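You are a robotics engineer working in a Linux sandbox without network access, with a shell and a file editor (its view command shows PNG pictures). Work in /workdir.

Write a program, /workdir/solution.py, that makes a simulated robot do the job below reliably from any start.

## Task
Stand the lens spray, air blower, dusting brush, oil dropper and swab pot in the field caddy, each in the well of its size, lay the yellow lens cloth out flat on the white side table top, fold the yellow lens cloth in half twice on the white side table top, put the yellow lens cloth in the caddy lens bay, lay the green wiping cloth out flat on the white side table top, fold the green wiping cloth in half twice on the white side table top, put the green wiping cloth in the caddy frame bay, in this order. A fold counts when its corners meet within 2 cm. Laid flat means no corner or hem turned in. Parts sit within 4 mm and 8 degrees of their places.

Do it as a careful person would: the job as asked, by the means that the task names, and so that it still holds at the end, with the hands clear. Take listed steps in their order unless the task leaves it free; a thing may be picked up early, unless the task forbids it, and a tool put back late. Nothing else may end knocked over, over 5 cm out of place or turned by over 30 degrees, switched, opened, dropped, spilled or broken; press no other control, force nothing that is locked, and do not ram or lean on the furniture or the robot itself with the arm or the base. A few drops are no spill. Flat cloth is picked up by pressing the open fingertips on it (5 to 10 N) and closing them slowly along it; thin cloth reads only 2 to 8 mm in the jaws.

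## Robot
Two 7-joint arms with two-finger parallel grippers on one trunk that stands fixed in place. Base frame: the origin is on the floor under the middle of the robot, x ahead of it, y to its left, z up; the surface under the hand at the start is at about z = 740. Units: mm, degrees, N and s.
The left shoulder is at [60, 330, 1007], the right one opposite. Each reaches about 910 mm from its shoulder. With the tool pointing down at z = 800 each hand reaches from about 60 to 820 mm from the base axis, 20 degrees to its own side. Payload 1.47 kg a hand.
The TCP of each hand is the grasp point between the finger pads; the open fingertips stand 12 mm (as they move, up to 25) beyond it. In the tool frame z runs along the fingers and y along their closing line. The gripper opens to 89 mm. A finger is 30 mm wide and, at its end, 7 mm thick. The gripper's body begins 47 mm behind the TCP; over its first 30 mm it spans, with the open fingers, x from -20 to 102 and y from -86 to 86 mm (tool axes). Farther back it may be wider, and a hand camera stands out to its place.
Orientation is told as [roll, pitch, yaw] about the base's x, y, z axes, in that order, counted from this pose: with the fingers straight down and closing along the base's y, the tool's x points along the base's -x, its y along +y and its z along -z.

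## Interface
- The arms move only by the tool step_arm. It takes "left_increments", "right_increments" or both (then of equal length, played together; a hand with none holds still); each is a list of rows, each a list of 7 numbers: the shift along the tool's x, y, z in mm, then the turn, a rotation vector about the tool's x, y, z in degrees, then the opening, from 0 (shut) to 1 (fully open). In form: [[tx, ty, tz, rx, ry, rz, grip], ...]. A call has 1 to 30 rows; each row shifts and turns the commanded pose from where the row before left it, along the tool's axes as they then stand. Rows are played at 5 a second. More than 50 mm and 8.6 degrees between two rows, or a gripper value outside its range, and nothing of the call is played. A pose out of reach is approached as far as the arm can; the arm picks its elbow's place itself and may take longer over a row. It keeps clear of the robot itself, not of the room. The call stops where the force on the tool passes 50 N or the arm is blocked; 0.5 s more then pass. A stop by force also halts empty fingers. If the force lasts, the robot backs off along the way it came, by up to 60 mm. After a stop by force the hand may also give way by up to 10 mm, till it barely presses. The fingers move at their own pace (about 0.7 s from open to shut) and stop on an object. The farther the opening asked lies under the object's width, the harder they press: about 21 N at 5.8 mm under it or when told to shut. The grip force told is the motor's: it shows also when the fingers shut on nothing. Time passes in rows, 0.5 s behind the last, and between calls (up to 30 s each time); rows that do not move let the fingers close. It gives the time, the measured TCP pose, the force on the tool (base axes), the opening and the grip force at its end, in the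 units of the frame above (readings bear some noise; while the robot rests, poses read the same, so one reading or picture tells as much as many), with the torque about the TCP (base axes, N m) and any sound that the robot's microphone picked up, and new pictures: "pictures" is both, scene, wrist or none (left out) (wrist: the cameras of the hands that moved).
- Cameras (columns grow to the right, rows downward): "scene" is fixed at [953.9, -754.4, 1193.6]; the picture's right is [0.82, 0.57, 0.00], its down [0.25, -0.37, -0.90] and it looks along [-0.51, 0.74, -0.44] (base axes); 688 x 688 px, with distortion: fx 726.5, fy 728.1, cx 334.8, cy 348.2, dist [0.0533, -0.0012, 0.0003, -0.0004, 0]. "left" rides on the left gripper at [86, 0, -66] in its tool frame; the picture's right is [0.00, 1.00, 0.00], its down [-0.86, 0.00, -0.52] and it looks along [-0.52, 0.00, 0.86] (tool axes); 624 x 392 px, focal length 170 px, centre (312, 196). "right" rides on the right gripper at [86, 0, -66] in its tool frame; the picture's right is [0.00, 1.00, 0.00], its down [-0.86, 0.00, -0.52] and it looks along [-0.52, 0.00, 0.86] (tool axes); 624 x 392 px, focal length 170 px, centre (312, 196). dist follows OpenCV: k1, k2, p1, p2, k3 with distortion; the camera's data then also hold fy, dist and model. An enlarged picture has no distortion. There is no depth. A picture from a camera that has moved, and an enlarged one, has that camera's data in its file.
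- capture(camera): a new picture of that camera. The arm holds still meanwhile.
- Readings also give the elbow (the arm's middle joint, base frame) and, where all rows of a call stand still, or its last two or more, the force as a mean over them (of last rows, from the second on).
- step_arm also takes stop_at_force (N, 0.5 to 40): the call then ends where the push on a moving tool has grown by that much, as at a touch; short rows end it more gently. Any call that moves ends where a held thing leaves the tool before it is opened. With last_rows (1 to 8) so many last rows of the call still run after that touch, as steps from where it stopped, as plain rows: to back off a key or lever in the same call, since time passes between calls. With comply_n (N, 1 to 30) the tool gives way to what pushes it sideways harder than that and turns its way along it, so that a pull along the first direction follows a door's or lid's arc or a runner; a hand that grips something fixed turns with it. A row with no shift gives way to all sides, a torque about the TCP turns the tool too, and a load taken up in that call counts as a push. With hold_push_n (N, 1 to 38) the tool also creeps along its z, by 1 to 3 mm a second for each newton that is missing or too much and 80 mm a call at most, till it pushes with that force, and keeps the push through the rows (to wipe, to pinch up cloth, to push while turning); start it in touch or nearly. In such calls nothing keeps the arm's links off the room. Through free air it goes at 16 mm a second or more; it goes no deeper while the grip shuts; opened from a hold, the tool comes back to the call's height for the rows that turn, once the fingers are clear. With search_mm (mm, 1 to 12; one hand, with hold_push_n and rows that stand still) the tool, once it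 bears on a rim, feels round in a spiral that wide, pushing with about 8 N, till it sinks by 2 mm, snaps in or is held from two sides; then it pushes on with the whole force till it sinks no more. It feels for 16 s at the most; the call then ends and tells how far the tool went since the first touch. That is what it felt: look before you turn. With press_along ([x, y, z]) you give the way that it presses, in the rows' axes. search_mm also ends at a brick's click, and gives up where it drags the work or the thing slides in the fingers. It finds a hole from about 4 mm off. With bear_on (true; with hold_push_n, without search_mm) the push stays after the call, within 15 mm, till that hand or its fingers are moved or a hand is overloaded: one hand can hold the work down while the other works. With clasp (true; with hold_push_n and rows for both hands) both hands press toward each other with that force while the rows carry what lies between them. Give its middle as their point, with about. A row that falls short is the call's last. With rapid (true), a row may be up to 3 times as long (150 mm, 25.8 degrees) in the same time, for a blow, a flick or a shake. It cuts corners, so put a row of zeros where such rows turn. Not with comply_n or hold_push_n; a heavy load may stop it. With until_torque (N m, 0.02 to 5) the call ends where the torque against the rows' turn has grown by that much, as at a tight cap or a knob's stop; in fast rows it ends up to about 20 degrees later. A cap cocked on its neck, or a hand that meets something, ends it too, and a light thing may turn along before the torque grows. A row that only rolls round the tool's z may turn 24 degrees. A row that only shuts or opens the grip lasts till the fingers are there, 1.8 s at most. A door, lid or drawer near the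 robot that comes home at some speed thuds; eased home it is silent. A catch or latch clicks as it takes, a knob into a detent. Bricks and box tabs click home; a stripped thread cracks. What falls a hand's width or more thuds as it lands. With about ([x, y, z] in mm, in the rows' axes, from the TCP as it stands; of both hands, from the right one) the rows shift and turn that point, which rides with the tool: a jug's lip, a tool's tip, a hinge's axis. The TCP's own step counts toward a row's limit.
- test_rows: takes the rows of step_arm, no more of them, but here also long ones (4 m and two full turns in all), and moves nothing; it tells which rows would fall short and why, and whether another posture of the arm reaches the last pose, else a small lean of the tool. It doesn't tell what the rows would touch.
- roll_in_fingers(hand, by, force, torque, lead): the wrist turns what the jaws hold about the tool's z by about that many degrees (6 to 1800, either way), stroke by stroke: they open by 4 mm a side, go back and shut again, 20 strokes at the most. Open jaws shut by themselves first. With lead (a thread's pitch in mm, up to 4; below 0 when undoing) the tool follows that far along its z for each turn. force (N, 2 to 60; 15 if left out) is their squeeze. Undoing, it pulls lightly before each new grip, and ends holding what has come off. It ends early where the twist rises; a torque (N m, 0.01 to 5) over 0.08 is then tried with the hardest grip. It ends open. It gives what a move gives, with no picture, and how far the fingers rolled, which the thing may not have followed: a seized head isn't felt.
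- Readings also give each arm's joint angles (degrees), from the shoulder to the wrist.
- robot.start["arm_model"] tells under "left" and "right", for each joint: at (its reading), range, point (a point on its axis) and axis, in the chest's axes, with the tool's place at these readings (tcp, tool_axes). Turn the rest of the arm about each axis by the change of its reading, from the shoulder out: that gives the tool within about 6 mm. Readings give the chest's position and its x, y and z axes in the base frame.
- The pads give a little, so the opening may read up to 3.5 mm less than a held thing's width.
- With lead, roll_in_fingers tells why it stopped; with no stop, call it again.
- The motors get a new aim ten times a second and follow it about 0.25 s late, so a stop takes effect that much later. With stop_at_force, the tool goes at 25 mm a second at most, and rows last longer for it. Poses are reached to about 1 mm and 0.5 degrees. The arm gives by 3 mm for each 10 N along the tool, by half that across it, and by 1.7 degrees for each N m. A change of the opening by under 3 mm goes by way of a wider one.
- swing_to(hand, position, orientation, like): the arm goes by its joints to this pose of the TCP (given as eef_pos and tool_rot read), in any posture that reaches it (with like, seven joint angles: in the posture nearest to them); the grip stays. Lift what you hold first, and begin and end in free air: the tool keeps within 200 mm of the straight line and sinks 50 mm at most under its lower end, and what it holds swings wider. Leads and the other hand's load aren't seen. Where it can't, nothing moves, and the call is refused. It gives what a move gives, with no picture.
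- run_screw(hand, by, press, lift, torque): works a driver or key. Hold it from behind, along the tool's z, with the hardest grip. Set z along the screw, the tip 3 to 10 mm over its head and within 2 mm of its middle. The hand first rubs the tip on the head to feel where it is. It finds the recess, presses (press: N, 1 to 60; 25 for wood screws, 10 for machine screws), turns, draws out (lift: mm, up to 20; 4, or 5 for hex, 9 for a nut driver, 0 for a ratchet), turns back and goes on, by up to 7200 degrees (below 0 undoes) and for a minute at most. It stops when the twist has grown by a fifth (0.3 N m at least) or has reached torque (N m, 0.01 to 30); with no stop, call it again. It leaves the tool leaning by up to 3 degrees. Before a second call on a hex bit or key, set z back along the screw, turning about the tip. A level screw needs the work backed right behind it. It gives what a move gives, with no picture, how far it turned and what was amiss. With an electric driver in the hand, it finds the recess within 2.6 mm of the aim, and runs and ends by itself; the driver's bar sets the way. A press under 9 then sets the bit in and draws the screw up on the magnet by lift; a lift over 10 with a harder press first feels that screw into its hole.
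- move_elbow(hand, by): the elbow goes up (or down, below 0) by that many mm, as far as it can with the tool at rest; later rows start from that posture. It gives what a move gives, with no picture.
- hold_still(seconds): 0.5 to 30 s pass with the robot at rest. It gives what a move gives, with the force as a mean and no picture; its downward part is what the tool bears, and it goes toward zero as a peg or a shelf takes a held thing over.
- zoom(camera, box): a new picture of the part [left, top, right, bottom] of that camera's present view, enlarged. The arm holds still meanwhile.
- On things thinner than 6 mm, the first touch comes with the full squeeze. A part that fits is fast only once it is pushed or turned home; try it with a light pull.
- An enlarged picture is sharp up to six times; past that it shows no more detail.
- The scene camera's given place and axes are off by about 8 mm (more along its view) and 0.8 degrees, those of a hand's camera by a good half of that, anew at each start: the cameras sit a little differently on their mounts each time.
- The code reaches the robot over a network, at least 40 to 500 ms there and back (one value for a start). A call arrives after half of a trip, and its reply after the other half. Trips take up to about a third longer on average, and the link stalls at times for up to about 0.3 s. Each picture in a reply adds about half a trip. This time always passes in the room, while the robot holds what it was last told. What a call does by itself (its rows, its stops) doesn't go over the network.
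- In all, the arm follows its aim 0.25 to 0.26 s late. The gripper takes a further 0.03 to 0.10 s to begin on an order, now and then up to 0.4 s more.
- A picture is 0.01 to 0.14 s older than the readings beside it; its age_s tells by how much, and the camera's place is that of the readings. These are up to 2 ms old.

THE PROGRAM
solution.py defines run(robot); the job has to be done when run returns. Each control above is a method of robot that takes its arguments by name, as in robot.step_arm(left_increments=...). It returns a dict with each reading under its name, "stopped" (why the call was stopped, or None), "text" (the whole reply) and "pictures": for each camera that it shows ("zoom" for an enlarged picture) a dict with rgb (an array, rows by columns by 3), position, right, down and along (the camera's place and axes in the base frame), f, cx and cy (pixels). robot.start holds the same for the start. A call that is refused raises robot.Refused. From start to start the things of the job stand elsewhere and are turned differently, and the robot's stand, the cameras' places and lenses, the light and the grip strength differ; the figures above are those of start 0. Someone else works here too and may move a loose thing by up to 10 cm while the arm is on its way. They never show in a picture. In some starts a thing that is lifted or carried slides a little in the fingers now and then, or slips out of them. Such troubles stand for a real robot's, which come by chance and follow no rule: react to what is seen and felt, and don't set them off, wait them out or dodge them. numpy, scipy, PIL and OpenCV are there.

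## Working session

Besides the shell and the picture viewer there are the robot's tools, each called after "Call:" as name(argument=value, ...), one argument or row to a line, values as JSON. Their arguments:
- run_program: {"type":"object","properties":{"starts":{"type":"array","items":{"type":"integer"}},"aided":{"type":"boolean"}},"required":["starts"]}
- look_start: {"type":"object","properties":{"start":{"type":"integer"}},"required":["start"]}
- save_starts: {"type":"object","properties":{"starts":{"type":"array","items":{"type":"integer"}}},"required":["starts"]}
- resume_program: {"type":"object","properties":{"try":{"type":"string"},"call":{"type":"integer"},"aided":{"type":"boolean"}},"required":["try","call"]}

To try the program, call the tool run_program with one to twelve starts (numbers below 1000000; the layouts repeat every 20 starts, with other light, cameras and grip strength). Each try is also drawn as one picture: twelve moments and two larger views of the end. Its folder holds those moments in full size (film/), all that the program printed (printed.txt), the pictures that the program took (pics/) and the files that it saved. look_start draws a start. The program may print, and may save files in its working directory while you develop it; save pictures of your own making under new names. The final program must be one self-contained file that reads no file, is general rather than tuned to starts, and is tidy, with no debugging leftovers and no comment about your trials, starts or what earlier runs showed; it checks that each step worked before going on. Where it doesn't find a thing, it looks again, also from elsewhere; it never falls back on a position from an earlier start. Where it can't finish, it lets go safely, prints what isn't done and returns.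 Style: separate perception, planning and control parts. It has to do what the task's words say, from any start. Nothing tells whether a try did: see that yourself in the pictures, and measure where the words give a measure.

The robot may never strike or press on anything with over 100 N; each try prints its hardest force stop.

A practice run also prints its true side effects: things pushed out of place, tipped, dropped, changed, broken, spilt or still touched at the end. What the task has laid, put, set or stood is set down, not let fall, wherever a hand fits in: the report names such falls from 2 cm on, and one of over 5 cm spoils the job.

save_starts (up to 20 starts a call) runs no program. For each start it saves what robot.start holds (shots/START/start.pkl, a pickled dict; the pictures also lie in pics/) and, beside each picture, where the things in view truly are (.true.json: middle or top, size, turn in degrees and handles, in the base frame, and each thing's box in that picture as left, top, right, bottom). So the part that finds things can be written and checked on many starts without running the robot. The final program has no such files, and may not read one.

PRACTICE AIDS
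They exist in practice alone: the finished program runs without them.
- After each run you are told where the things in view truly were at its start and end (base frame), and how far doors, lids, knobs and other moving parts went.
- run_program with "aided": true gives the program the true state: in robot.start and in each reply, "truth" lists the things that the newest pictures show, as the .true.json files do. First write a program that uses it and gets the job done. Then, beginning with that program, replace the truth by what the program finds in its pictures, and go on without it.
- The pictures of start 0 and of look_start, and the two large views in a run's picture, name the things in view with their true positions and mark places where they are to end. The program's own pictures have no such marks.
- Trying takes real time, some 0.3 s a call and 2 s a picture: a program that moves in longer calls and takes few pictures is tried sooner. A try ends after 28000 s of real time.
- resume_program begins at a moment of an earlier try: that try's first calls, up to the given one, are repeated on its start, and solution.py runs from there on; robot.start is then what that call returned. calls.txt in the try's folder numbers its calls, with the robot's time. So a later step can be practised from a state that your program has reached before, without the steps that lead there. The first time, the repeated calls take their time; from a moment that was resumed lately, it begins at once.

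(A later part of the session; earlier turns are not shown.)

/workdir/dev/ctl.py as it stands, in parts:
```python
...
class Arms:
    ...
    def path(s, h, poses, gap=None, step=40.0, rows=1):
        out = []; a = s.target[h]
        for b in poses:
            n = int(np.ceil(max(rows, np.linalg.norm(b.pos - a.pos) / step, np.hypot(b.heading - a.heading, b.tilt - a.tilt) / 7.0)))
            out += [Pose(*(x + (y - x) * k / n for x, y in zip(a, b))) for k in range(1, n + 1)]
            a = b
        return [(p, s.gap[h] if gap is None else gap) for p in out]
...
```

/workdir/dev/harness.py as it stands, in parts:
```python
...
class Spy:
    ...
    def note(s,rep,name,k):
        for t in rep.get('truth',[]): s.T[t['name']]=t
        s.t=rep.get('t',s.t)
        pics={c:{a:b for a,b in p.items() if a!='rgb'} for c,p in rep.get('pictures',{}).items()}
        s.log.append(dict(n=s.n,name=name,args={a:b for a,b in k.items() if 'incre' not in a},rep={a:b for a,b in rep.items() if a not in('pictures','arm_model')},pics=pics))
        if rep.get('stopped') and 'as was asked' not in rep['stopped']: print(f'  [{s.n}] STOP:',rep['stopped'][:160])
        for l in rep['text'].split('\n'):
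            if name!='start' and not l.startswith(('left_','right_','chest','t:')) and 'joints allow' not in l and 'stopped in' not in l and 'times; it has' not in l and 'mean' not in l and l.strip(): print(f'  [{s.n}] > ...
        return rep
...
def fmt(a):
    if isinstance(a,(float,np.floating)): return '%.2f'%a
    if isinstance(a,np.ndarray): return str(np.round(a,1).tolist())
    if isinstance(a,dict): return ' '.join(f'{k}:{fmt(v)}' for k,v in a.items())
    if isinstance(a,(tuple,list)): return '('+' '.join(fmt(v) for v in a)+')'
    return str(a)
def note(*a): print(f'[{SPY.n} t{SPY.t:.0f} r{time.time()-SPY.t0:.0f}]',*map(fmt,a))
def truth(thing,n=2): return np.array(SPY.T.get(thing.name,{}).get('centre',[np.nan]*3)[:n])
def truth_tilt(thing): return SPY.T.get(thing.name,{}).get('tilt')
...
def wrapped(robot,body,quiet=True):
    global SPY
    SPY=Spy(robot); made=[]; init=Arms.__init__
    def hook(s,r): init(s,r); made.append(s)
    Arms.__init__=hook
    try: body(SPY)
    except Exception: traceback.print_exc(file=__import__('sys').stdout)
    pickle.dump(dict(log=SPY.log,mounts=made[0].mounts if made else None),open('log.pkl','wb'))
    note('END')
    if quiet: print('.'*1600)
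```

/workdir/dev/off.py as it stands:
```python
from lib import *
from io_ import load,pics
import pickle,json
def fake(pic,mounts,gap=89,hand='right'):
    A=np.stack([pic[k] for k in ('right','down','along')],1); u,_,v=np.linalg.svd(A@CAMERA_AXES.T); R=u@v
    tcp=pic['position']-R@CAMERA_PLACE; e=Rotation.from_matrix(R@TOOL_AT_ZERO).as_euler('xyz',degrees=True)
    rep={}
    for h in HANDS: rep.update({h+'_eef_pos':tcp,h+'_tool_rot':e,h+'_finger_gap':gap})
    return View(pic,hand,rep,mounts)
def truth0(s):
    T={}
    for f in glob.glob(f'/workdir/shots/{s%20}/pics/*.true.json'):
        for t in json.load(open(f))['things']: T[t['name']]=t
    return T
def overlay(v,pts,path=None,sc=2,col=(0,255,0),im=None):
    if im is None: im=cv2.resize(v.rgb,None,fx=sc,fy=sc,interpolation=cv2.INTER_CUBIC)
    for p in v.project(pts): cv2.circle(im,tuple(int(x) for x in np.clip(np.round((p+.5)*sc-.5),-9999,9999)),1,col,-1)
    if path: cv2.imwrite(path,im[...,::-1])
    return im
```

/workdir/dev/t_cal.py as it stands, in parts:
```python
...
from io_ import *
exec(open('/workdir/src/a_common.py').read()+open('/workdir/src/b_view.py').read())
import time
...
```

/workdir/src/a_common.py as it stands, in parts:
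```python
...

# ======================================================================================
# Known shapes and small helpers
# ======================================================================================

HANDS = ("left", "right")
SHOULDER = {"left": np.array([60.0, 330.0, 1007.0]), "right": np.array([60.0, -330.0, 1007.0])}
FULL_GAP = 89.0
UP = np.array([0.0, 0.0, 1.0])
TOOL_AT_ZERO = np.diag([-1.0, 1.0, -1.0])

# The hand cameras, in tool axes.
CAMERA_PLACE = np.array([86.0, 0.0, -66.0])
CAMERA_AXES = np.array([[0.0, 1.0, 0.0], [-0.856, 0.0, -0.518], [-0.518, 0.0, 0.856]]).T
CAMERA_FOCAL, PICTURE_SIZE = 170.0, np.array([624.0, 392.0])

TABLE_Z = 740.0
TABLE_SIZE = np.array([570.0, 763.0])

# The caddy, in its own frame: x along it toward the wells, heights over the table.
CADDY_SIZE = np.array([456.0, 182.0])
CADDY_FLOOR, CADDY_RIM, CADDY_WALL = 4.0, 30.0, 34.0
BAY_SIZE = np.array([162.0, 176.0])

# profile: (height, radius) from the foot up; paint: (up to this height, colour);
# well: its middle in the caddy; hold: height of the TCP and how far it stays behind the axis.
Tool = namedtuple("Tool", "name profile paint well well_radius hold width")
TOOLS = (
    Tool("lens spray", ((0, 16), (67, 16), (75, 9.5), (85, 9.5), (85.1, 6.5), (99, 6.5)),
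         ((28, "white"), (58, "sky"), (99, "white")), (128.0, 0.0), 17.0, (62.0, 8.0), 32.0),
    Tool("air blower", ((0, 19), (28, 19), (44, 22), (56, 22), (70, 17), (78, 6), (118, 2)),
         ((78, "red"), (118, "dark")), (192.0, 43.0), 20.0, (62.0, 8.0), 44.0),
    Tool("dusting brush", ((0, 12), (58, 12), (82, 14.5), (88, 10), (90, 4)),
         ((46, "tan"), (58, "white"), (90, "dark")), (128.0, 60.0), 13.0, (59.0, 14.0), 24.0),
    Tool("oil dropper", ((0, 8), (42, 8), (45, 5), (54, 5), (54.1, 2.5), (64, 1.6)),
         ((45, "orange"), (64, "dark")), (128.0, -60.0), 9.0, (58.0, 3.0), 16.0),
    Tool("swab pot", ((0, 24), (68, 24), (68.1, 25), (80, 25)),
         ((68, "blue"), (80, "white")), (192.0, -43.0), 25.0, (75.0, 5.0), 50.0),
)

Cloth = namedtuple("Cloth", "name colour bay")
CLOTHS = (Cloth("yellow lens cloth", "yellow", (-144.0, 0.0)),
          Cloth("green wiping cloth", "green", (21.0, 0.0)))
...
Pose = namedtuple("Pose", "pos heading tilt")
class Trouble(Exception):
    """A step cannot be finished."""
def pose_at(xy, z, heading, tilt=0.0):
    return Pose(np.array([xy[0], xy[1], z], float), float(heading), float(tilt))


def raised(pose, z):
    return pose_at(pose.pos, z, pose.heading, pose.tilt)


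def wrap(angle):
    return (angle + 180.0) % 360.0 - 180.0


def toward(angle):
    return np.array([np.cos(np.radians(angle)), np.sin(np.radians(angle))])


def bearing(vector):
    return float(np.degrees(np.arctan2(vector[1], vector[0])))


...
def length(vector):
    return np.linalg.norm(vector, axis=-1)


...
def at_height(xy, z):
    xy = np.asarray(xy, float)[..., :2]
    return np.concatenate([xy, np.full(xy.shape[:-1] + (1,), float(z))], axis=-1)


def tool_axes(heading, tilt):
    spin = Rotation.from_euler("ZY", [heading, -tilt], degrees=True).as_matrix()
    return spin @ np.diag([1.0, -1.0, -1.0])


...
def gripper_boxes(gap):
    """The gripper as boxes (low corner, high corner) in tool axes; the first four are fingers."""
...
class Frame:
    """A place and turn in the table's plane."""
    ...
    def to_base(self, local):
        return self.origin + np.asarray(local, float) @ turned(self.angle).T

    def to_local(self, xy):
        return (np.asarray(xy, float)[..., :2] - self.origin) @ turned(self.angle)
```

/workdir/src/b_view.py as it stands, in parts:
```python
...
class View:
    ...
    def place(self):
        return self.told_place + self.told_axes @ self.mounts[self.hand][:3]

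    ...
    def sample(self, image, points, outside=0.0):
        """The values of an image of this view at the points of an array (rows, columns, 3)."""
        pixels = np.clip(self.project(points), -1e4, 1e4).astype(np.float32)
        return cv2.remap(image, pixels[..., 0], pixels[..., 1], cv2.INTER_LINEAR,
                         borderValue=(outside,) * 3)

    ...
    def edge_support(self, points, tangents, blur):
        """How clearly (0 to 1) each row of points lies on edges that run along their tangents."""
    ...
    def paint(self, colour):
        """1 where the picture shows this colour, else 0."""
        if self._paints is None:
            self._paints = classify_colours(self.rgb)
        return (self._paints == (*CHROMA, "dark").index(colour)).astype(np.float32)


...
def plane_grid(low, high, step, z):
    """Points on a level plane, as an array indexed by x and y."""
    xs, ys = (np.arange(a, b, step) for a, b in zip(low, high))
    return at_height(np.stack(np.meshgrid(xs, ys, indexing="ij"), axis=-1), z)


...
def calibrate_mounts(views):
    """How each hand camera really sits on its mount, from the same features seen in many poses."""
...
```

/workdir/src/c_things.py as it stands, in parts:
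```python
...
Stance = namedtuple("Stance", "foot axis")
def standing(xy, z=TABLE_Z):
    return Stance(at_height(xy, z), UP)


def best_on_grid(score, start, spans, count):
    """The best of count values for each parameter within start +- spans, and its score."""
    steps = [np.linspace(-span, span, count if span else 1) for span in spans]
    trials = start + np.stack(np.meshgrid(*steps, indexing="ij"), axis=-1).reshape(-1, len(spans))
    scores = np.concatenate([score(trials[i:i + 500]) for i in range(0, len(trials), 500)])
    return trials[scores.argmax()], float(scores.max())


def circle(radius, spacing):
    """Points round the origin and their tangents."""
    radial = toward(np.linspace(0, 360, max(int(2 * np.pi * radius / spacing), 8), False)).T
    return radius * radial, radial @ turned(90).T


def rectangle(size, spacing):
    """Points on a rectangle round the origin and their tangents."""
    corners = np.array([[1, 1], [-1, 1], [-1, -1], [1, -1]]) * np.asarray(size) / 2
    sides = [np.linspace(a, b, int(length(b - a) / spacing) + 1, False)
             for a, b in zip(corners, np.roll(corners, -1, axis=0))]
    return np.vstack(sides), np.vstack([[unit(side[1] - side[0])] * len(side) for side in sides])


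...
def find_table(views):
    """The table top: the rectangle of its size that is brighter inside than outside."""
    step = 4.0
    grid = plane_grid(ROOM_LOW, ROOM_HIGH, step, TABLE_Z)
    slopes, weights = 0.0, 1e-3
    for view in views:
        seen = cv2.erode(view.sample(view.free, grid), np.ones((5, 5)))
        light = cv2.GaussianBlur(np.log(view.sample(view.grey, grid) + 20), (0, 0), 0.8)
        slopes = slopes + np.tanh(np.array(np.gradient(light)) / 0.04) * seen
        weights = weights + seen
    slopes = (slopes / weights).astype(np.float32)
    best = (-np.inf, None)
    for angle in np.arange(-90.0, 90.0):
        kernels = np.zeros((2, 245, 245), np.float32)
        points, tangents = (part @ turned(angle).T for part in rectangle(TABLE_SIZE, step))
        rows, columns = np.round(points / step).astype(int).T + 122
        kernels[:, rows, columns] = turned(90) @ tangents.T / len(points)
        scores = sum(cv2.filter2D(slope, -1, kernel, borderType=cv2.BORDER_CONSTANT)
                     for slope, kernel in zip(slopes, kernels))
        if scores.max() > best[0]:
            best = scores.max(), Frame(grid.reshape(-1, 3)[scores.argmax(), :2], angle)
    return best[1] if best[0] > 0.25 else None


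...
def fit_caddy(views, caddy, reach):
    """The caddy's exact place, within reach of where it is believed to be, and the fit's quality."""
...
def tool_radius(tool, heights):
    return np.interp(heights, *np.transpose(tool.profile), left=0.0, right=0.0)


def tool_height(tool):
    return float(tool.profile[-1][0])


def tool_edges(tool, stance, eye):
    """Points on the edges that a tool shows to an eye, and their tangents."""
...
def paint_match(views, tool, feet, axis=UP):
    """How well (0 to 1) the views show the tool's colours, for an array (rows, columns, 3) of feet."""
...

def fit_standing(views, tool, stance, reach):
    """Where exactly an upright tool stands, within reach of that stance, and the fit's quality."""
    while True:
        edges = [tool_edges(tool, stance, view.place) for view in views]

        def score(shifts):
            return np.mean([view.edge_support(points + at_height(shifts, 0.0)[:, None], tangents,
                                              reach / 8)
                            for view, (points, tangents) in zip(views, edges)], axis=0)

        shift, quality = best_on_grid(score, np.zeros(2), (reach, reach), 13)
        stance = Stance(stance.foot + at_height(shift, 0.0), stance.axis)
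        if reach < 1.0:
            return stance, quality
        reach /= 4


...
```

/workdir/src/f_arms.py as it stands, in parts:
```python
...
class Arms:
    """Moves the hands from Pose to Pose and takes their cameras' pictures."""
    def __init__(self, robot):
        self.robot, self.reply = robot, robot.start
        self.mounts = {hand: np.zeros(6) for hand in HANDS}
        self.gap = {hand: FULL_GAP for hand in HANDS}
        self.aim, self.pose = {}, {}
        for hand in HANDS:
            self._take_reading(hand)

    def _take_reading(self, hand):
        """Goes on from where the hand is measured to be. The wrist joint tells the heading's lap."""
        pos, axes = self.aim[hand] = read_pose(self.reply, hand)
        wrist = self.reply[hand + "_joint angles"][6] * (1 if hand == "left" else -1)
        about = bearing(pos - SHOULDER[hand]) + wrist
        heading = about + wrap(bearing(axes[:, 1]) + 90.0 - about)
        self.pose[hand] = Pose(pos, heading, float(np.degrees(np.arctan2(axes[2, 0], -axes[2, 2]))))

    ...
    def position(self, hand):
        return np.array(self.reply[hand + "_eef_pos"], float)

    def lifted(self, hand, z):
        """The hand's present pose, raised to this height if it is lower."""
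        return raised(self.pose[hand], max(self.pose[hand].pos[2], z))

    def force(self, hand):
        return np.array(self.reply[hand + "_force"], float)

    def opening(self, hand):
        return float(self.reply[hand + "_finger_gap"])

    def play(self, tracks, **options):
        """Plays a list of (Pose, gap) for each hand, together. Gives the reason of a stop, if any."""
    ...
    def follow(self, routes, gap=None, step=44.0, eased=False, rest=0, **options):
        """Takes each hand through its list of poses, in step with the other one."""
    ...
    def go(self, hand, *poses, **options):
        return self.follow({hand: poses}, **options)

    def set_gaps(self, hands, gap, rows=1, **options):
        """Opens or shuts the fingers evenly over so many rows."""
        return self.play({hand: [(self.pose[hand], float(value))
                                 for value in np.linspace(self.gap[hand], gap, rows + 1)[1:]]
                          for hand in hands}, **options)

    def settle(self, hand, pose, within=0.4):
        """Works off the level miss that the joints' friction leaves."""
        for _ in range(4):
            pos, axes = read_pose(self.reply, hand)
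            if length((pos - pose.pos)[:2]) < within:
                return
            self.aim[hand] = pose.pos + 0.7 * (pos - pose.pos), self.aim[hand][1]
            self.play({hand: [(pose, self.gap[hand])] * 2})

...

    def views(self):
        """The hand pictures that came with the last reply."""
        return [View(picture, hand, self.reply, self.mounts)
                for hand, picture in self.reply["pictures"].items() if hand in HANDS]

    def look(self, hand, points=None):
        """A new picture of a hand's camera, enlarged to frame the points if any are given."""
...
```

```bash
cd /workdir && python3 - <<'E'
p='/workdir/src/c_things.py'; s=open(p).read()
a=s.index('def fit_standing')
s=s[:a]+'''def fit_tool(views, tool, stance, reach, free=False):
    """The tool's exact stance, within reach of that one, and the fit's quality.

    It is only shifted level, unless it is free: then it may also rise, sink and turn.
    """
    half = tool_height(tool) / 2
    while True:
        edges = [tool_edges(tool, stance, view.place) for view in views]
        middle = stance.foot + half * stance.axis
        spins = np.linalg.svd(stance.axis[None])[2][1:] / half

        def score(trials):
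            turns = Rotation.from_rotvec(trials[:, 3:] @ spins).as_matrix().transpose(0, 2, 1)
            return np.mean([view.edge_support((points - middle) @ turns + middle + trials[:, None, :3],
                                              tangents @ turns, reach / (4 if free else 8))
                            for view, (points, tangents) in zip(views, edges)], axis=0)

        best, quality = best_on_grid(score, np.zeros(5), reach * np.array([1, 1, free, free, free]),
                                     4 if free else 13)
        axis = Rotation.from_rotvec(best[3:] @ spins).apply(stance.axis)
        stance = Stance(middle + best[:3] - half * axis, axis)
        if reach < 1.0:
            return stance, quality
        reach /= 1.7 if free else 4


def likeness(views, tool, stance, quality):
    """The quality of a fit, weighed by how well the colours agree."""
    return quality * paint_match(views, tool, stance.foot[None, None], stance.axis).item()


def table_grid(table, z):
    return at_height(table.to_base(plane_grid(-TABLE_SIZE / 2, TABLE_SIZE / 2, 4.0, 0.0)[..., :2]), z)


def peaks(values, points, least, apart, count):
    """The points with the highest values, some way apart."""
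    values, found = values.copy(), []
    while values.max() > least and len(found) < count:
        found.append(points.reshape(-1, 3)[values.argmax()])
        values[length(points - found[-1]) < apart] = 0.0
    return found


def find_standing(views, tool, table):
    """Where a tool stands upright on the table, and its likeness."""
    feet = table_grid(table, TABLE_Z)
    match = cv2.GaussianBlur(paint_match(views, tool, feet), (0, 0), tool.width / 16)
    fits = [fit_tool(views, tool, standing(foot), 14.0) for foot in peaks(match, feet, 0.15, 24, 4)]
    return max(((stance, likeness(views, tool, stance, quality)) for stance, quality in fits),
               key=lambda fit: fit[1], default=(None, 0.0))


def main_band(tool):
    """The colour by which a tool is known, and the height of that colour's middle."""
    lows = (0.0, *(high for high, _ in tool.paint))
    return next((colour, (low + high) / 2) for low, (high, colour) in zip(lows, tool.paint)
                if colour != "white")


def colour_spots(views, tool, table):
    """The places over the table where the views agree on the tool's colour."""
    points = np.vstack([table_grid(table, TABLE_Z + z) for z in range(6, 76, 6)])
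    votes, weights = 0.0, 1e-3
    for view in views:
        weight = view.sample(view.free, points) * np.minimum(300 / length(points - view.place), 1.0)
        votes = votes + weight * view.sample(view.paint(main_band(tool)[0]), points)
        weights = weights + weight
    share = (votes / np.maximum(weights, 1.5)).reshape(12, -1, points.shape[1])
    radius = tool.width / 2
    inner, outer = (ndimage.gaussian_filter(share, np.array([1 / 6, 1 / 4, 1 / 4]) * radius * size)
                    for size in (0.5, 2.0))
    return peaks((inner - outer).reshape(points.shape[:2]), points, 0.15, 30, 4)


def fit_fallen(views, tool, spot):
    """The stance, in any direction, of a tool whose colour lies at that spot, and its likeness."""
    shifts = np.array(list(itertools.product((-6.0, 0.0, 6.0), repeat=3)))
    guesses = []
    for rise in (-90, -40, -15, 0, 15, 40, 65, 90):
        for turn in np.linspace(0, 360, max(int(24 * toward(rise)[0]), 1), False):
            axis = np.r_[toward(turn) * toward(rise)[0], toward(rise)[1]]
            foot = spot - main_band(tool)[1] * axis
            scores = sum(view.edge_support(points + shifts[:, None], tangents, 2.5) for view in views
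                         for points, tangents in [tool_edges(tool, Stance(foot, axis), view.place)])
            scores *= 0.3 + paint_match(views, tool, (foot + shifts)[None], axis)[0]
            guesses.append((scores.max(), Stance(foot + shifts[scores.argmax()], axis)))
    guesses.sort(key=lambda guess: -guess[0])
    fits = [fit_tool(views, tool, stance, 7.0, free=True) for _, stance in guesses[:4]]
    stance, quality = max(fits, key=lambda fit: fit[1] + likeness(views, tool, *fit))
    return stance, likeness(views, tool, stance, quality)
'''
s=s.replace('np.arange(-90.0, 90.0)','np.arange(-20.0, 21.0)')
open(p,'w').write(s)

p='/workdir/src/e_plan.py'; s=open(p).read()
s='''# ======================================================================================
# Planning: reach, clearance and the tools' ways
# ======================================================================================

HOLD_TILTS, HOVER_Z = (30.0, 20.0), 935.0

# An obstacle that stands on the table: a rectangle, grown by a radius, up to a height.
Block = namedtuple("Block", "frame half radius top")


class Scene:
    """What is believed of the table, the caddy, the tools and the cloths that lie about."""

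    def __init__(self):
        self.table = self.caddy = None
        self.loose, self.seated, self.heaps = {}, set(), {}

    def seat(self, tool):
        """The tool's stance in its well."""
        return standing(self.caddy.to_base(tool.well), TABLE_Z + CADDY_FLOOR)

    def blocks(self, without=None):
        """All that a hand has to keep clear of. Beyond the table's sides are a bench and a wall."""
        def block(frame, middle, half, radius, top):
            return Block(Frame(frame.to_base(middle), frame.angle), np.array(half), radius, top)

        beside = TABLE_SIZE[1] / 2 + 500
        blocks = [block(self.table, (0, -beside), (900, 500), 0, TABLE_Z + 50),
                  block(self.table, (0, -beside - 50), (900, 500), 0, TABLE_Z + 90),
                  block(self.table, (0, beside - 12), (900, 500), 0, TABLE_Z + 2000)]
        half, top = CADDY_SIZE / 2 - 1.5, TABLE_Z + CADDY_WALL
        blocks += [block(self.caddy, (0, y), (half[0], 0), 1.5, top) for y in (-half[1], half[1])]
        blocks += [block(self.caddy, (x, 0), (0, half[1]), 1.5, top)
                   for x in (half[0], -half[0], *(c.bay[0] + BAY_SIZE[0] / 2 + 1.5 for c in CLOTHS))]
        for tool in TOOLS:
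            blocks.append(block(self.caddy, tool.well, (0, 0), tool.well_radius + 3,
                                TABLE_Z + CADDY_RIM))
            stance = self.seat(tool) if tool in self.seated else self.loose.get(tool)
            if tool != without and stance is not None:
                for height in np.linspace(tool_height(tool), 5, 10):
                    middle, radius = stance.foot + height * stance.axis, tool_radius(tool, height)
                    blocks.append(Block(Frame(middle[:2], 0), np.zeros(2), radius,
                                        middle[2] + radius * length(stance.axis[:2])))
        return blocks


def reach_margin(hand, pose):
    """How much farther (mm) the arm could stretch in this pose; below 0 it falls short."""
    fingers = tool_axes(pose.heading, pose.tilt)[:, 2]
    wrist = pose.pos - 247.0 * fingers - SHOULDER[hand]
    along = wrist @ fingers
    stretch = 640.0 - np.hypot(along, length(wrist - along * fingers) - 76.0)
    twist = 155.0 - abs(pose.heading - bearing(wrist))
    return float(min(stretch, 4 * twist, length(wrist[:2]) - 170.0))


def easy_heading(hand, xy, heading, period=360.0):
    """The lap of this heading that twists the wrist least."""
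    ahead = bearing(np.asarray(xy)[:2] - SHOULDER[hand][:2])
    return ahead + (heading - ahead + period / 2) % period - period / 2


def posture_with_elbow_at(model, angles, goal):
    """Joint angles that leave the hand where it is and bring the elbow to this y."""
    angles = np.array(angles, float)
    for _ in range(80):
        turn, shift, points, axes = np.eye(3), np.zeros(3), np.zeros((7, 3)), np.zeros((7, 3))
        for joint, change in enumerate(angles - model["at"]):
            points[joint], axes[joint] = turn @ model["point"][joint] + shift, turn @ model["axis"][joint]
            step = Rotation.from_rotvec(change * axes[joint], degrees=True).as_matrix()
            turn, shift = step @ turn, step @ (shift - points[joint]) + points[joint]
        idle = np.linalg.svd(np.hstack([axes, np.cross(points, axes) / 300]).T)[2][-1]
        slope = (idle[:3] @ np.cross(axes[:3], points[3] - points[:3]))[1]
        moved = angles + 2.0 * idle * np.sign(slope * (goal - points[3, 1]))
        low, high = np.transpose(model["range"])
        if abs(goal - points[3, 1]) < 8 or ((moved < low + 3) | (moved > high - 3)).any():
            break
        angles = moved
    return angles


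@functools.lru_cache(maxsize=None)
def gripper_skin(gap):
    """Points on the gripper's surface, in tool axes."""
    points = []
    for low, high in gripper_boxes(gap):
        steps = [np.linspace(a, b, int((b - a) / 10) + 2) for a, b in zip(low, high)]
        grid = np.stack(np.meshgrid(*steps), axis=-1).reshape(-1, 3)
        points.append(grid[((grid == low) | (grid == high)).any(axis=1)])
    return np.vstack(points)


def tool_skin(tool, stance):
    """Points on a tool's surface."""
    across = np.linalg.svd(stance.axis[None])[2][1:]
    return np.vstack([stance.foot + height * stance.axis
                      + circle(tool_radius(tool, height), 8.0)[0] @ across
                      for height in np.linspace(0, tool_height(tool), 8)])


def placed(points, pose):
    """Points that ride with a hand, in the base frame."""
    return points @ tool_axes(pose.heading, pose.tilt).T + pose.pos


def in_hand(points, pose):
    return (points - pose.pos) @ tool_axes(pose.heading, pose.tilt)


def level_gap(block, points):
    return length(np.maximum(abs(block.frame.to_local(points)) - block.half, 0)) - block.radius


def clearance(pose, gap, blocks):
    """How far the gripper stays from the blocks when it comes down to this pose."""
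    points = placed(gripper_skin(round(gap)), pose)
    nearest = 40.0
    for block in blocks:
        low = points[points[:, 2] < block.top + nearest]
        if len(low) and level_gap(block, pose.pos) < 330:
            nearest = min(nearest, np.hypot(np.maximum(level_gap(block, low), 0),
                                            np.maximum(low[:, 2] - block.top, 0)).min())
    return float(nearest)


def low_route(start, end, load, blocks):
    """Poses from above start to above end, as low as keeps the hand and its load (in tool axes) clear."""
    skin = np.vstack([load, gripper_skin(round(np.ptp(load[:, 1])))[::2]])
    count = int(max(length((end.pos - start.pos)[:2]) / 20, abs(end.heading - start.heading) / 6,
                    abs(end.tilt - start.tilt) / 6)) + 2
    route = [Pose(*(a + share * (b - a) for a, b in zip(start, end)))
             for share in np.linspace(0, 1, count)]
    heights = []
    for pose in route:
        points = placed(skin, pose)
        lift = max(TABLE_Z + 8 - points[:, 2].min(), 8.0)
        for block in blocks:
            if block.top < TABLE_Z + 200 and level_gap(block, pose.pos) < 330:
                lift = max(lift, (block.top - points[level_gap(block, points) < 16, 2]).max(initial=0))
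        heights.append(pose.pos[2] + lift + 14)
    heights = ndimage.maximum_filter1d(heights, 3, mode="nearest")
    heights = np.minimum(np.maximum.accumulate(heights), np.maximum.accumulate(heights[::-1])[::-1])
    return [raised(pose, z) for pose, z in zip(route, heights)]


def holding_pose(tool, foot, heading, tilt):
    """The pose in which a hand holds an upright tool with its foot there."""
    height, behind = tool.hold
    return pose_at(foot[:2] - behind * toward(heading), foot[2] + height, heading, tilt)


def roomiest(hand, choices, gap, blocks, least=1.0):
    """Of pairs (pose, bonus), the pose within reach that is best for room and bonus, or None."""
    best = (-np.inf, None)
    for pose, bonus in sorted(choices, key=lambda choice: -choice[1]):
        reach = min(reach_margin(hand, pose), reach_margin(hand, raised(pose, HOVER_Z)))
        bonus += min(reach, 40.0) / 10
        if reach > 5 and bonus + 14.0 > best[0]:
            room = clearance(pose, gap, blocks)
            if room > least and bonus + min(room, 14.0) > best[0]:
                best = bonus + min(room, 14.0), pose
    return best[1]


def plan_hold(hand, tool, foot, gap, blocks, tilts=HOLD_TILTS):
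    """The pose in which to take or leave an upright tool there, or None."""
    ahead = bearing(foot - SHOULDER[hand])
    return roomiest(hand, [(holding_pose(tool, foot, ahead + turn, tilt), tilt / 2 - abs(turn) / 30)
                           for tilt in tilts for turn in np.arange(-130.0, 131.0, 5.0)], gap, blocks)


def tilt_that_turns(pose, axis, rise):
    """The tilt at which an axis that rides with the hand rises by this angle on its camera side."""
    return pose.tilt + wrap(rise - bearing([axis[:2] @ toward(pose.heading), axis[2]]))


def plan_fallen_hold(hand, tool, stance, gap, blocks):
    """The pose in which to take a tool across its axis, if possible so that it can be stood up."""
    steep = abs(stance.axis[2]) > 0.97
    turns = np.arange(0, 360, 15.0) if steep else np.add.outer([0, 180], [0, -8, 8]).ravel()
    choices = []
    for turn, tilt, shift, depth in itertools.product(
            turns, (-20, -10, 0, 15, 30, 45), (0, 8, -8, 16, -16, -24), (8, 14, 19)):
        middle = stance.foot + (tool.balance + shift) * stance.axis
        heading = easy_heading(hand, middle, bearing(stance.axis) + turn)
        pose = Pose(middle - depth * tool_axes(heading, tilt)[:, 2], heading, tilt)
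        lowest = placed(gripper_skin(round(tool.width)), pose)[:, 2].min()
        inside = length((middle - stance.foot) @ np.eye(3)) > 8 and tool_radius(tool, tool.balance + shift - 8) > 0.4 * tool.width
        if lowest > TABLE_Z + 1.5 and inside:
            rights = shift >= 0 and -35 <= tilt_that_turns(pose, stance.axis, 90) <= 72
            choices.append((pose, 9.0 * rights - abs(shift) / 6 - depth / 4 - abs(tilt) / 20
                            - (0 if steep else abs(wrap(2 * turn)) / 4)))
    return roomiest(hand, choices, gap, blocks, 0.5)


def plan_setting_down(hand, grasp, tool, stance, gap, scene):
    """Where on the free table to leave a tool taken like this: upright if it can be, else lying
    with its top away from the robot. Gives the pose, or None."""
    skin = in_hand(tool_skin(tool, stance), grasp)
    blocks = scene.blocks(without=tool) + list(scene.heaps.values())
    spots = table_grid(scene.table, TABLE_Z)[10:-10:8, 10:-10:8].reshape(-1, 3)
    free = np.min([level_gap(block, spots) for block in blocks], axis=0)
    for rise, turns in ((90, (0, -25, 25)), (0, (0, -45, 45)), (180, (-110, 110))):
        tilt = tilt_that_turns(grasp, stance.axis, rise)
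        z = TABLE_Z - placed(skin, pose_at((0, 0), 0, 0, tilt))[:, 2].min()
        lowest = placed(gripper_skin(round(tool.width)), pose_at((0, 0), z, 0, tilt))[:, 2].min()
        if -35 <= tilt <= 72 and lowest > TABLE_Z - 4 * (rise != 90):
            choices = [(pose_at(spot, z, bearing(spot - SHOULDER[hand]) + turn, tilt),
                        min(room, 110) / 5 - length(spot - grasp.pos) / 40 - abs(turn) / 10)
                       for spot, room in zip(spots, free) if room > 45 for turn in turns
                       if length((spot - SHOULDER[hand])[:2]) > 380 + 2 * max(tilt, 0)]
            pose = roomiest(hand, choices, gap, blocks, 8.0)
            if pose is not None:
                return pose
    return None


def box_round(stance, tool, margin):
    """Points that frame a tool with a margin."""
    ends = [stance.foot, stance.foot + tool_height(tool) * stance.axis]
    reach = tool.width / 2 + margin
    return [end + (dx, dy, 0) for end in ends for dx in (-reach, reach) for dy in (-reach, reach)]


def viewing_pose(point, height, heading, tilt=30.0):
    """The pose that puts a hand's camera this high, straight over a point."""
    return Pose(at_height(point, TABLE_Z + height) - tool_axes(heading, tilt) @ CAMERA_PLACE,
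                heading, tilt)
'''
s=s.replace("""        inside = length((middle - stance.foot) @ np.eye(3)) > 8 and tool_radius(tool, tool.balance + shift - 8) > 0.4 * tool.width
        if lowest > TABLE_Z + 1.5 and inside:""","""        if lowest > TABLE_Z + 1.5 and tool_radius(tool, tool.balance + shift - 8) > 0.4 * tool.width:""")
open(p,'w').write(s)

p='/workdir/src/a_common.py'; s=open(p).read()
s=s.replace('''# well: its middle in the caddy; hold: height of the TCP and how far it stays behind the axis.
Tool = namedtuple("Tool", "name profile paint well well_radius hold width")''','''# well: its middle in the caddy; hold: height of the TCP and how far it stays behind the axis;
# width: between the jaws; balance: the height at which it is taken when it has fallen over.
Tool = namedtuple("Tool", "name profile paint well well_radius hold width balance")''')
for a,b in (('(62.0, 8.0), 32.0)','(62.0, 8.0), 32.0, 45.0)'),('(62.0, 8.0), 44.0)','(62.0, 8.0), 44.0, 48.0)'),('(59.0, 14.0), 24.0)','(59.0, 14.0), 24.0, 40.0)'),('(58.0, 3.0), 16.0)','(58.0, 3.0), 16.0, 34.0)'),('(75.0, 5.0), 50.0)','(75.0, 5.0), 50.0, 45.0)')):
    s=s.replace(a,b)
open(p,'w').write(s)

p='/workdir/src/f_arms.py'; s=open(p).read()
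a=s.index('    def settle'); b=s.index('    def views')
s=s[:a]+'''    def reached(self, hand, pose, within=6.0):
        return length(self.position(hand) - pose.pos) < within

    def tuck_elbow(self):
        """Keeps the left elbow leaning a little inward, away from the wall. For a hand in free air."""
        if 110 < self.reply["left_elbow"][1] < 265:
            return
        like = posture_with_elbow_at(self.model, self.reply["left_joint angles"], 190.0)
        try:
            self.reply = self.robot.swing_to(hand="left", position=self.reply["left_eef_pos"],
                                             orientation=self.reply["left_tool_rot"],
                                             like=like.tolist())
        except self.robot.Refused:
            return
        self._take_reading("left")

'''+s[b:]
s=s.replace('''        self.robot, self.reply = robot, robot.start
''','''        self.robot, self.reply = robot, robot.start
        self.model = robot.start["arm_model"]["left"]
''')
open(p,'w').write(s)
E
cat > src/g_tools.py <<'E'
# ======================================================================================
# Control: looking round, and standing the tools in their wells
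# ======================================================================================

PARK = {"left": pose_at((380, 320), 1080, 10, 15), "right": pose_at((360, -300), 1000, 0, 15)}


class Lookout:
    """Keeps the scene up to date."""

    def __init__(self, arms):
        self.arms, self.scene = arms, Scene()

    def visit(self, **poses):
        """Takes the empty hands up and over to these poses and gives the pictures from there."""
        arms = self.arms
        if "left" in poses and arms.position("left")[2] > 860:
            arms.tuck_elbow()
        arms.follow({hand: [arms.lifted(hand, HOVER_Z), pose] for hand, pose in poses.items()},
                    rest=3, pictures="wrist")
        return arms.views()

    def first_look(self):
        """Calibrates the hand cameras and finds the table, the caddy and the tools."""
        arms, scene = self.arms, self.scene
        views = arms.views()
        side = {hand: np.sign(arms.pose[hand].heading) for hand in HANDS}
        inward = (max(arms.position("left")[0], 500), min(arms.position("left")[1], 280))
        arms.go("left", pose_at(inward, 1020, 150 * side["left"]))
        for left, right in ((((460, 270), 980, 90 * side["left"]), ((440, -110), 960, 95 * side["right"])),
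                            (((440, 280), 1000, 0, 10), ((440, -110), 980, 0)),
                            (((500, 260), 960, -60), ((480, -150), 950, -80))):
            views += self.visit(left=pose_at(*left), right=pose_at(*right))
        arms.mounts.update(calibrate_mounts(views))
        scene.table = find_table(views) or Frame((560, 0), 0)
        views += self.look_over(0)
        arms.mounts.update(calibrate_mounts(views))
        scene.table = find_table(views)
        note('mounts', arms.mounts, 'table', scene.table.origin, scene.table.angle)
        if scene.table is None:
            raise Trouble("the white side table was not found")
        self.find_caddy(views)
        self.find_tools(views)

    def look_over(self, round_number):
        """Pictures of the whole table, from other places in each round."""
        def over(x, y, z, heading, tilt):
            shift = 45.0 * toward(130.0 * round_number) * (round_number > 0)
            x, y = self.scene.table.to_base((x, y)) + shift
            return pose_at((np.clip(x, 400, 700), min(y, 280)), z, heading + 15 * (round_number % 3), tilt)

        return (self.visit(left=over(-160, 150, 980, 0, 30), right=over(-120, -260, 950, -10, 30))
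                + self.visit(left=over(-30, 130, 970, 20, 20), right=over(70, -250, 950, 20, 30)))

    def find_caddy(self, views=None):
        for round_number in range(1, 4):
            views = views or self.look_over(round_number)
            caddy = find_caddy(views)
            if caddy is not None:
                views.sort(key=lambda view: length(view.place[:2] - caddy.to_base((150, 0))))
                self.scene.caddy, quality = fit_caddy(views[:3], caddy, 8.0)
                note('caddy', self.scene.caddy.origin, self.scene.caddy.angle, quality)
                if quality > 0.25:
                    return
            views = None
        raise Trouble("the caddy was not found")

    def check_caddy(self, hand):
        """Measures the caddy from a hand that is over its wells. False if it isn't there."""
        corners = self.scene.caddy.to_base([(60, -95), (60, 95), (230, -95), (230, 95)])
        view = self.arms.look(hand, at_height(corners, TABLE_Z + CADDY_RIM))
        caddy, quality = fit_caddy([view], self.scene.caddy, 5.0)
        note('  caddy', caddy.to_base((150, 0)) - self.scene.caddy.to_base((150, 0)), caddy.angle, quality)
        if quality > 0.18:
            self.scene.caddy = caddy
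        return quality > 0.18

    def find_tools(self, views=None, round_number=1):
        """Finds each tool anew that isn't in its well."""
        scene = self.scene
        views = views or self.look_over(round_number)
        for tool in TOOLS:
            if tool not in scene.seated:
                stance, like = find_standing(views, tool, scene.table)
                note(tool.name, stance and stance.foot[:2] - truth(tool), like)
                scene.loose[tool] = stance if like > 0.3 else self.search(tool, views)

    def search(self, tool, views):
        """Looks closely at each place that shows a tool's colour. Gives its stance, or None."""
        arms, scene = self.arms, self.scene
        fits = [fit_fallen(views, tool, spot) for spot in colour_spots(views, tool, scene.table)]
        note('  search', [(stance.foot + tool_height(tool) / 2 * stance.axis, like) for stance, like in fits], truth(tool, 3))
        for stance, _ in sorted(fits, key=lambda fit: -fit[1])[:3]:
            spot = stance.foot + main_band(tool)[1] * stance.axis
            self.visit(left=PARK["left"])
            close = self.circle_round(spot)
            stance, like = fit_fallen(close, tool, spot)
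            note('  close', stance.foot + tool_height(tool) / 2 * stance.axis, stance.axis * 100, like, truth(tool, 3), truth_tilt(tool))
            if like > 0.15:
                if stance.axis[2] > 0.98 and length(stance.foot - scene.seat(tool).foot) < 7:
                    scene.seated.add(tool)
                return standing(stance.foot, stance.foot[2]) if stance.axis[2] > 0.99 else stance
        return None

    def circle_round(self, spot):
        """Enlarged pictures of a spot from three sides."""
        ahead, views = bearing(spot - SHOULDER["right"]), []
        for turn in (180, -70, 70):
            pose = viewing_pose(spot[:2] + 85 * toward(ahead + turn), 295, ahead)
            while reach_margin("right", pose) < 10 and length(pose.pos[:2]) > 500:
                pose = pose_at(pose.pos[:2] - 20 * toward(ahead), pose.pos[2], ahead, pose.tilt)
            self.arms.go("right", self.arms.lifted("right", HOVER_Z), pose, gap=FULL_GAP, rest=3)
            views.append(self.arms.look("right", spot + 90 * at_height(rectangle((2, 2), 2)[0], 0)))
        return views


class ToolWork:
    """Stands the tools in their wells, with the right hand."""

    hand = "right"

    def __init__(self, arms, lookout):
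        self.arms, self.lookout, self.scene = arms, lookout, lookout.scene

    def stand_in_well(self, tool):
        scene = self.scene
        for attempt in range(10):
            if attempt:
                self.lookout.find_tools(round_number=attempt)
            stance = scene.loose.get(tool)
            if tool in scene.seated:
                return
            if stance is None:
                continue
            if not self.arms.reached("left", PARK["left"]):
                self.lookout.visit(left=PARK["left"])
            if stance.axis[2] < 0.99:
                self.set_upright(tool)
            elif self.pick(tool) and self.insert(tool):
                return
        raise Trouble(f"the {tool.name} could not be stood in its well")

    def holds(self, tool):
        return abs(self.arms.opening(self.hand) - tool.width) < 0.25 * tool.width

    def take(self, tool, grasp):
        """Comes down round a tool and shuts the fingers. False, and open again, if it isn't held."""
        arms, hand, gap = self.arms, self.hand, self.arms.gap[self.hand]
        stopped = (arms.go(hand, raised(grasp, min(grasp.pos[2] + 65, HOVER_Z)), step=30)
                   or arms.go(hand, grasp, step=10, stop_at_force=6))
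        if not stopped and arms.reached(hand, grasp):
            arms.set_gaps([hand], tool.width + 3)
            arms.set_gaps([hand], 0.0)
            note('  closed', arms.opening(hand), arms.reply[hand + '_gripper_force'], arms.force(hand), arms.position(hand) - grasp.pos)
            if self.holds(tool):
                return True
            arms.set_gaps([hand], gap)
        note('  not taken', stopped, arms.position(hand) - grasp.pos)
        return False

    def carry(self, tool, stance, end):
        """Takes the held tool from its stance to just above the end pose. False if it is lost."""
        arms, hand = self.arms, self.hand
        load = in_hand(tool_skin(tool, stance), arms.pose[hand])
        self.scene.loose[tool] = None
        route = low_route(arms.pose[hand], end, load, self.scene.blocks())
        note('  route', [int(p.pos[2]) for p in route[::3]])
        if not arms.go(hand, *route, eased=True, rest=2) and self.holds(tool):
            return True
        self.give_up_load()
        return False

    def give_up_load(self):
        """Sets down on the free table whatever still hangs in the fingers."""
        arms, hand = self.arms, self.hand
        note('  lost', arms.opening(hand), arms.position(hand))
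        if arms.opening(hand) > 1.5:
            spots = table_grid(self.scene.table, TABLE_Z)[20:-20:5, 20:-20:5].reshape(-1, 3)
            blocks = self.scene.blocks() + list(self.scene.heaps.values())
            free = np.min([level_gap(block, spots) for block in blocks], axis=0)
            spot = spots[(np.minimum(free, 110) - length(spots - arms.position(hand)) / 10).argmax()]
            high = arms.lifted(hand, HOVER_Z + 30)
            arms.go(hand, high, pose_at(spot, high.pos[2], high.heading, high.tilt), eased=True)
            arms.go(hand, raised(arms.pose[hand], TABLE_Z + 40), step=10, stop_at_force=3)
            arms.set_gaps([hand], 60.0, 3)
        arms.go(hand, arms.lifted(hand, HOVER_Z))

    def pick(self, tool):
        """Takes hold of an upright tool. False if it or its neighbours aren't where they were."""
        arms, scene, hand, gap = self.arms, self.scene, self.hand, tool.width + 20
        stance = scene.loose[tool]
        grasp = plan_hold(hand, tool, stance.foot, gap, scene.blocks(without=tool))
        if grasp is None:
            raise Trouble(f"there is no room to take the {tool.name}")
        arms.go(hand, arms.lifted(hand, HOVER_Z), raised(grasp, HOVER_Z), gap=gap, rest=3)
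        stance, quality = fit_tool([arms.look(hand, box_round(stance, tool, 20))], tool, stance, 12.0)
        note(tool.name, 'heading', grasp.heading, grasp.tilt, 'room', clearance(grasp, gap, scene.blocks(without=tool)), 'hover', stance.foot[:2] - truth(tool), quality)
        scene.loose[tool] = stance
        return quality > 0.27 and self.take(tool, holding_pose(tool, stance.foot, grasp.heading, grasp.tilt))

    def insert(self, tool):
        """Carries the held tool to its well, lowers it in and lets go. False if it doesn't end there."""
        arms, scene, hand, gap = self.arms, self.scene, self.hand, tool.width + 8
        stance, held = scene.loose[tool], arms.pose[hand]
        pose = plan_hold(hand, tool, scene.seat(tool).foot, gap, scene.blocks(without=tool), [held.tilt])
        if pose is None:
            arms.set_gaps([hand], tool.width + 20)
            raise Trouble(f"there is no room to put the {tool.name} in its well")
        behind = (stance.foot - arms.position(hand))[:2] @ toward(held.heading) - tool.hold[1]
        if not self.carry(tool, stance, pose):
            return False
        if not self.lookout.check_caddy(hand):
            self.give_up_load()
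            self.lookout.find_caddy()
            return False
        foot = scene.seat(tool).foot - at_height(behind * toward(pose.heading), 0.0)
        pose = holding_pose(tool, foot, pose.heading, pose.tilt)
        if not self.feel_into_well(tool, pose):
            self.give_up_load()
            return False
        arms.set_gaps([hand], gap, 2)
        arms.go(hand, arms.lifted(hand, HOVER_Z), eased=True, rest=2)
        self.lookout.check_caddy(hand)
        seat = scene.seat(tool)
        _, quality = fit_tool([arms.look(hand, box_round(seat, tool, 15))], tool, seat, 2.0)
        note('  seated', quality, truth(tool, 3), truth_tilt(tool))
        if quality > 0.25:
            scene.seated.add(tool)
        return tool in scene.seated

    def feel_into_well(self, tool, pose):
        """Lowers the held tool till it stands on the well's floor, trying round about if it meets the rim."""
        arms, hand = self.arms, self.hand
        shifts = [np.zeros(2)] + [radius * toward(turn) for radius, count in ((1.4, 6), (2.8, 10), (4.4, 14))
                                  for turn in np.arange(count) * 360 / count * (count / 2 + 1) % 360 + radius * 20]
        for shift in shifts:
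            aim = pose_at(pose.pos[:2] + shift, pose.pos[2] - 3, pose.heading, pose.tilt)
            over = raised(aim, max(arms.position(hand)[2] + 3, pose.pos[2] + CADDY_RIM))
            arms.go(hand, over, raised(over, over.pos[2] - 2), aim, step=5, stop_at_force=4)
            high = arms.position(hand)[2] - pose.pos[2]
            note('  high', high, shift, arms.position(hand)[:2] - aim.pos[:2], arms.opening(hand))
            if not self.holds(tool):
                return False
            if high < 17:
                return True
        return False

    def set_upright(self, tool):
        """Takes a fallen tool and leaves it on the free table: upright, or else easier to take."""
        arms, scene, hand = self.arms, self.scene, self.hand
        stance = scene.loose[tool]
        for gap in (tool.width + 18, tool.width + 8):
            grasp = plan_fallen_hold(hand, tool, stance, gap, scene.blocks(without=tool))
            end = grasp and plan_setting_down(hand, grasp, tool, stance, tool.width + 16, scene)
            note('  fallen', gap, grasp, grasp and clearance(grasp, gap, scene.blocks(without=tool)), end)
            if end:
                break
        else:
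            return
        arms.go(hand, arms.lifted(hand, HOVER_Z), raised(grasp, HOVER_Z), gap=gap)
        if self.take(tool, grasp) and self.carry(tool, stance, end):
            arms.go(hand, raised(end, end.pos[2] - 10), step=5, stop_at_force=3)
            note('  set down', arms.position(hand) - end.pos, truth(tool, 3), truth_tilt(tool), np.round(arms.reply['right_joint angles']))
            arms.set_gaps([hand], tool.width + 16, 3)
            back = arms.pose[hand]
            arms.go(hand, back._replace(pos=back.pos - 45 * tool_axes(back.heading, back.tilt)[:, 2]), step=20)
E
python3 - <<'E'
p='/workdir/dev/harness.py'; s=open(p).read()
s=s.replace("and 'mean' not in l and l.strip()","and 'mean' not in l and 'so far' not in l and l.strip()")
s=s.replace("SPY=Spy(robot); made=[]","""SPY=Spy(robot); made=[]
    if 'arm_model' not in robot.start: robot.start['arm_model']=pickle.load(open('/workdir/shots/0/start.pkl','rb'))['arm_model']
    pass""")
s=s.replace("if quiet: print('.'*1600)","if quiet: print(' '*2100)")
s=s.replace("str(np.round(a,1).tolist())","str(np.round(a,1).tolist()).replace(' ','')")
open(p,'w').write(s)
E
cat > solution.py <<'E'
import sys; sys.path.insert(0,'/workdir/dev')
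from harness import *
def body(robot):
    arms=Arms(robot); lookout=Lookout(arms); lookout.first_look(); work=ToolWork(arms,lookout)
    # dev: drop tools on purpose at random moments, to practise the recovery
    rng=np.random.default_rng(int(abs(robot.start['left_eef_pos'][0]*10))); plan={t:rng.uniform(.1,1.) for t in TOOLS if rng.random()<.45}
    carry=work.carry
    def dropping(tool,stance,end):
        if tool in plan:
            f=plan.pop(tool); load=in_hand(tool_skin(tool,stance),arms.pose['right']); work.scene.loose[tool]=None
            route=low_route(arms.pose['right'],end,load,work.scene.blocks()); k=max(2,int(f*len(route)))
            note('DROP',tool.name,f)
            arms.go('right',*route[:k],eased=True); p=arms.pose['right']; q=route[min(k+1,len(route)-1)]
            arms.play({'right':[(q,0),(raised(q,q.pos[2]+5),tool.width+25),(raised(route[min(k+3,len(route)-1)],q.pos[2]+30),tool.width+25)]})
            arms.go('right',arms.lifted('right',HOVER_Z)); return False
        return carry(tool,stance,end)
    work.carry=dropping
    for tool in TOOLS: work.stand_in_well(tool)
def run(robot): wrapped(robot,body)
E
python3 - <<'E'
import sys; sys.path.insert(0,'/workdir/dev')
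from off import *
for s in (0,3,12,17):
    d=pickle.load(open(f'/workdir/shots/{s}/start.pkl','rb')); print(d['left_joint angles'],posture_with_elbow_at(d['arm_model']['left'],d['left_joint angles'],190))
T=truth0(5); sc=Scene(); sc.table=Frame(T['white side table top']['top'][:2],0); sc.caddy=Frame(T['field caddy']['centre'][:2],0)
for t in TOOLS: sc.loose[t]=standing(T[t.name]['centre'])
for t in TOOLS:
    t0=time.time(); b=sc.blocks(without=t); p=plan_hold('right',t,sc.loose[t].foot,t.width+20,b); q=plan_hold('right',t,sc.seat(t).foot,t.width+8,b,[p.tilt])
    r=low_route(p,q,in_hand(tool_skin(t,sc.loose[t]),p),b); print(t.name,[int(x.pos[2]) for x in r],round(time.time()-t0,1))
    for ang in (30,120,-140):
        t0=time.time(); st=Stance(np.array([600,50,740+t.width/2]),at_height(toward(ang),0)); g=plan_fallen_hold('right',t,st,t.width+18,b); e=g and plan_setting_down('right',g,t,st,t.width+16,sc); print('   ',ang,g,e,round(time.time()-t0,1))
    sc.seated.add(t)
E
```

```text
[-60.9, -38.7, 42.9, 126.2, 25.5, 84.6, 152.5] [-59.62 -37.98  42.2  126.28  24.74  84.16 153.27]
[22.6, -17.6, -7.8, 126.0, -2.5, 71.5, -164.1] [  -7.72  -18.4    18.82  125.95    6.13   71.75 -171.79]
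[69.2, 67.1, -119.3, 108.8, 57.4, 107.5, 129.1] [  90.43   33.8  -112.66  112.56   31.09   83.03  149.25]
[-87.8, -15.4, 69.8, 101.5, 14.5, 84.1, 159.8] [-103.69  -33.49   72.38  100.04   31.72   91.1   146.08]
lens spray [824, 824, 824, 825, 825, 850, 850, 850, 850, 850, 850, 850, 850, 850, 850, 850] 0.1
    30 Pose(pos=array([642.76,  74.69, 769.52]), heading=np.float64(30.0), tilt=15) Pose(pos=array([667.  ,  76.5 , 769.52]), heading=33.80970546422244, tilt=15.0) 0.1
    120 Pose(pos=array([570.25, 101.53, 773.85]), heading=np.float64(120.0), tilt=-20) Pose(pos=array([603. , 236.5, 799.5]), heading=46.21338397776714, tilt=70.0) 0.5
    -140 None None 0.3
air blower [824, 824, 824, 825, 825, 825, 850, 850, 850, 850, 850, 850, 850, 850] 0.1
    30 Pose(pos=array([639.78,  72.96, 769.73]), heading=np.float64(30.0), tilt=15) Pose(pos=array([635.  ,  76.5 , 769.63]), heading=35.258649788087354, tilt=15.0) 0.1
    120 Pose(pos=array([574.63,  93.94, 769.52]), heading=np.float64(119.99999999999994), tilt=-20) Pose(pos=array([571.  , 108.5 , 790.74]), heading=40.63359735232544, tilt=70.0) 0.1
    -140 Pose(pos=array([563.23,  19.15, 770.  ]), heading=np.float64(40.0), tilt=0) Pose(pos=array([571.  ,  44.5 , 769.91]), heading=-73.7631791255871, tilt=0.0) 0.1
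dusting brush [821, 821, 821, 821, 822, 822, 822, 822, 823, 823, 823, 823, 823, 824, 847, 847, 847, 847, 847] 0.1
    30 Pose(pos=array([630.38,  67.54, 770.35]), heading=np.float64(30.0), tilt=15) Pose(pos=array([635.  ,  76.5 , 771.66]), heading=35.258649788087354, tilt=15.0) 0.1
    120 Pose(pos=array([582.46,  80.38, 770.35]), heading=np.float64(119.99999999999994), tilt=15) Pose(pos=array([571.  ,  76.5 , 771.66]), heading=38.50221442419842, tilt=15.0) 0.1
    -140 Pose(pos=array([569.36,  24.29, 771.  ]), heading=np.float64(40.0), tilt=0) Pose(pos=array([571.  ,  44.5 , 772.31]), heading=-73.7631791255871, tilt=0.0) 0.1
oil dropper [820, 846, 846, 846, 846, 846, 846, 846, 846, 846, 846, 846, 846, 846, 846, 846, 846, 846, 846, 846, 846, 846] 0.2
    30 Pose(pos=array([622.52,  63.  , 767.  ]), heading=np.float64(30.0), tilt=0) Pose(pos=array([571. ,  44.5, 767. ]), heading=36.23682087441289, tilt=0.0) 0.1
    120 Pose(pos=array([583.  ,  79.44, 767.  ]), heading=np.float64(120.0), tilt=0) Pose(pos=array([571. ,  76.5, 767. ]), heading=38.50221442419842, tilt=0.0) 0.1
    -140 Pose(pos=array([573.95,  28.15, 767.  ]), heading=np.float64(40.0), tilt=0) Pose(pos=array([571. ,  44.5, 767. ]), heading=-73.7631791255871, tilt=0.0) 0.1
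swab pot [837, 837, 837, 837, 837, 838, 838, 863, 863, 863, 863, 863, 863, 863, 863, 913, 932, 932, 932, 932, 932, 932, 932, 863] 0.1
    30 Pose(pos=array([637.18,  71.46, 772.73]), heading=np.float64(30.0), tilt=15) Pose(pos=array([635.  ,  76.5 , 772.64]), heading=35.258649788087354, tilt=15.0) 0.1
    120 Pose(pos=array([576.13,  91.34, 772.52]), heading=np.float64(120.0), tilt=-20) Pose(pos=array([571.  ,  76.5 , 787.74]), heading=38.50221442419842, tilt=70.0) 0.1
    -140 Pose(pos=array([565.53,  21.07, 773.  ]), heading=np.float64(40.0), tilt=0) Pose(pos=array([571.  ,  44.5 , 772.91]), heading=-73.7631791255871, tilt=0.0) 0.1
```

```bash
cd /workdir && python3 - <<'E'
p='/workdir/src/e_plan.py'; s=open(p).read()
s=s.replace("(0, 8, -8, 16, -16, -24), (8, 14, 19))","(0, 8, -8, 16, -16, -24), (8, 14, 19, 23.7))")
s=s.replace("""        if lowest > TABLE_Z + 1.5 and tool_radius(tool, tool.balance + shift - 8) > 0.4 * tool.width:""","""        if (TABLE_Z + 1.5 < lowest < middle[2] - 4
                and tool_radius(tool, tool.balance + shift - 8) > 0.4 * tool.width):""")
s=s.replace("9.0 * rights - abs(shift) / 6 - depth / 4 - abs(tilt) / 20","14.0 * rights - abs(shift) / 6 - depth / 4 - abs(tilt) / 20")
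open(p,'w').write(s)
E
```

```text
(no output)
```

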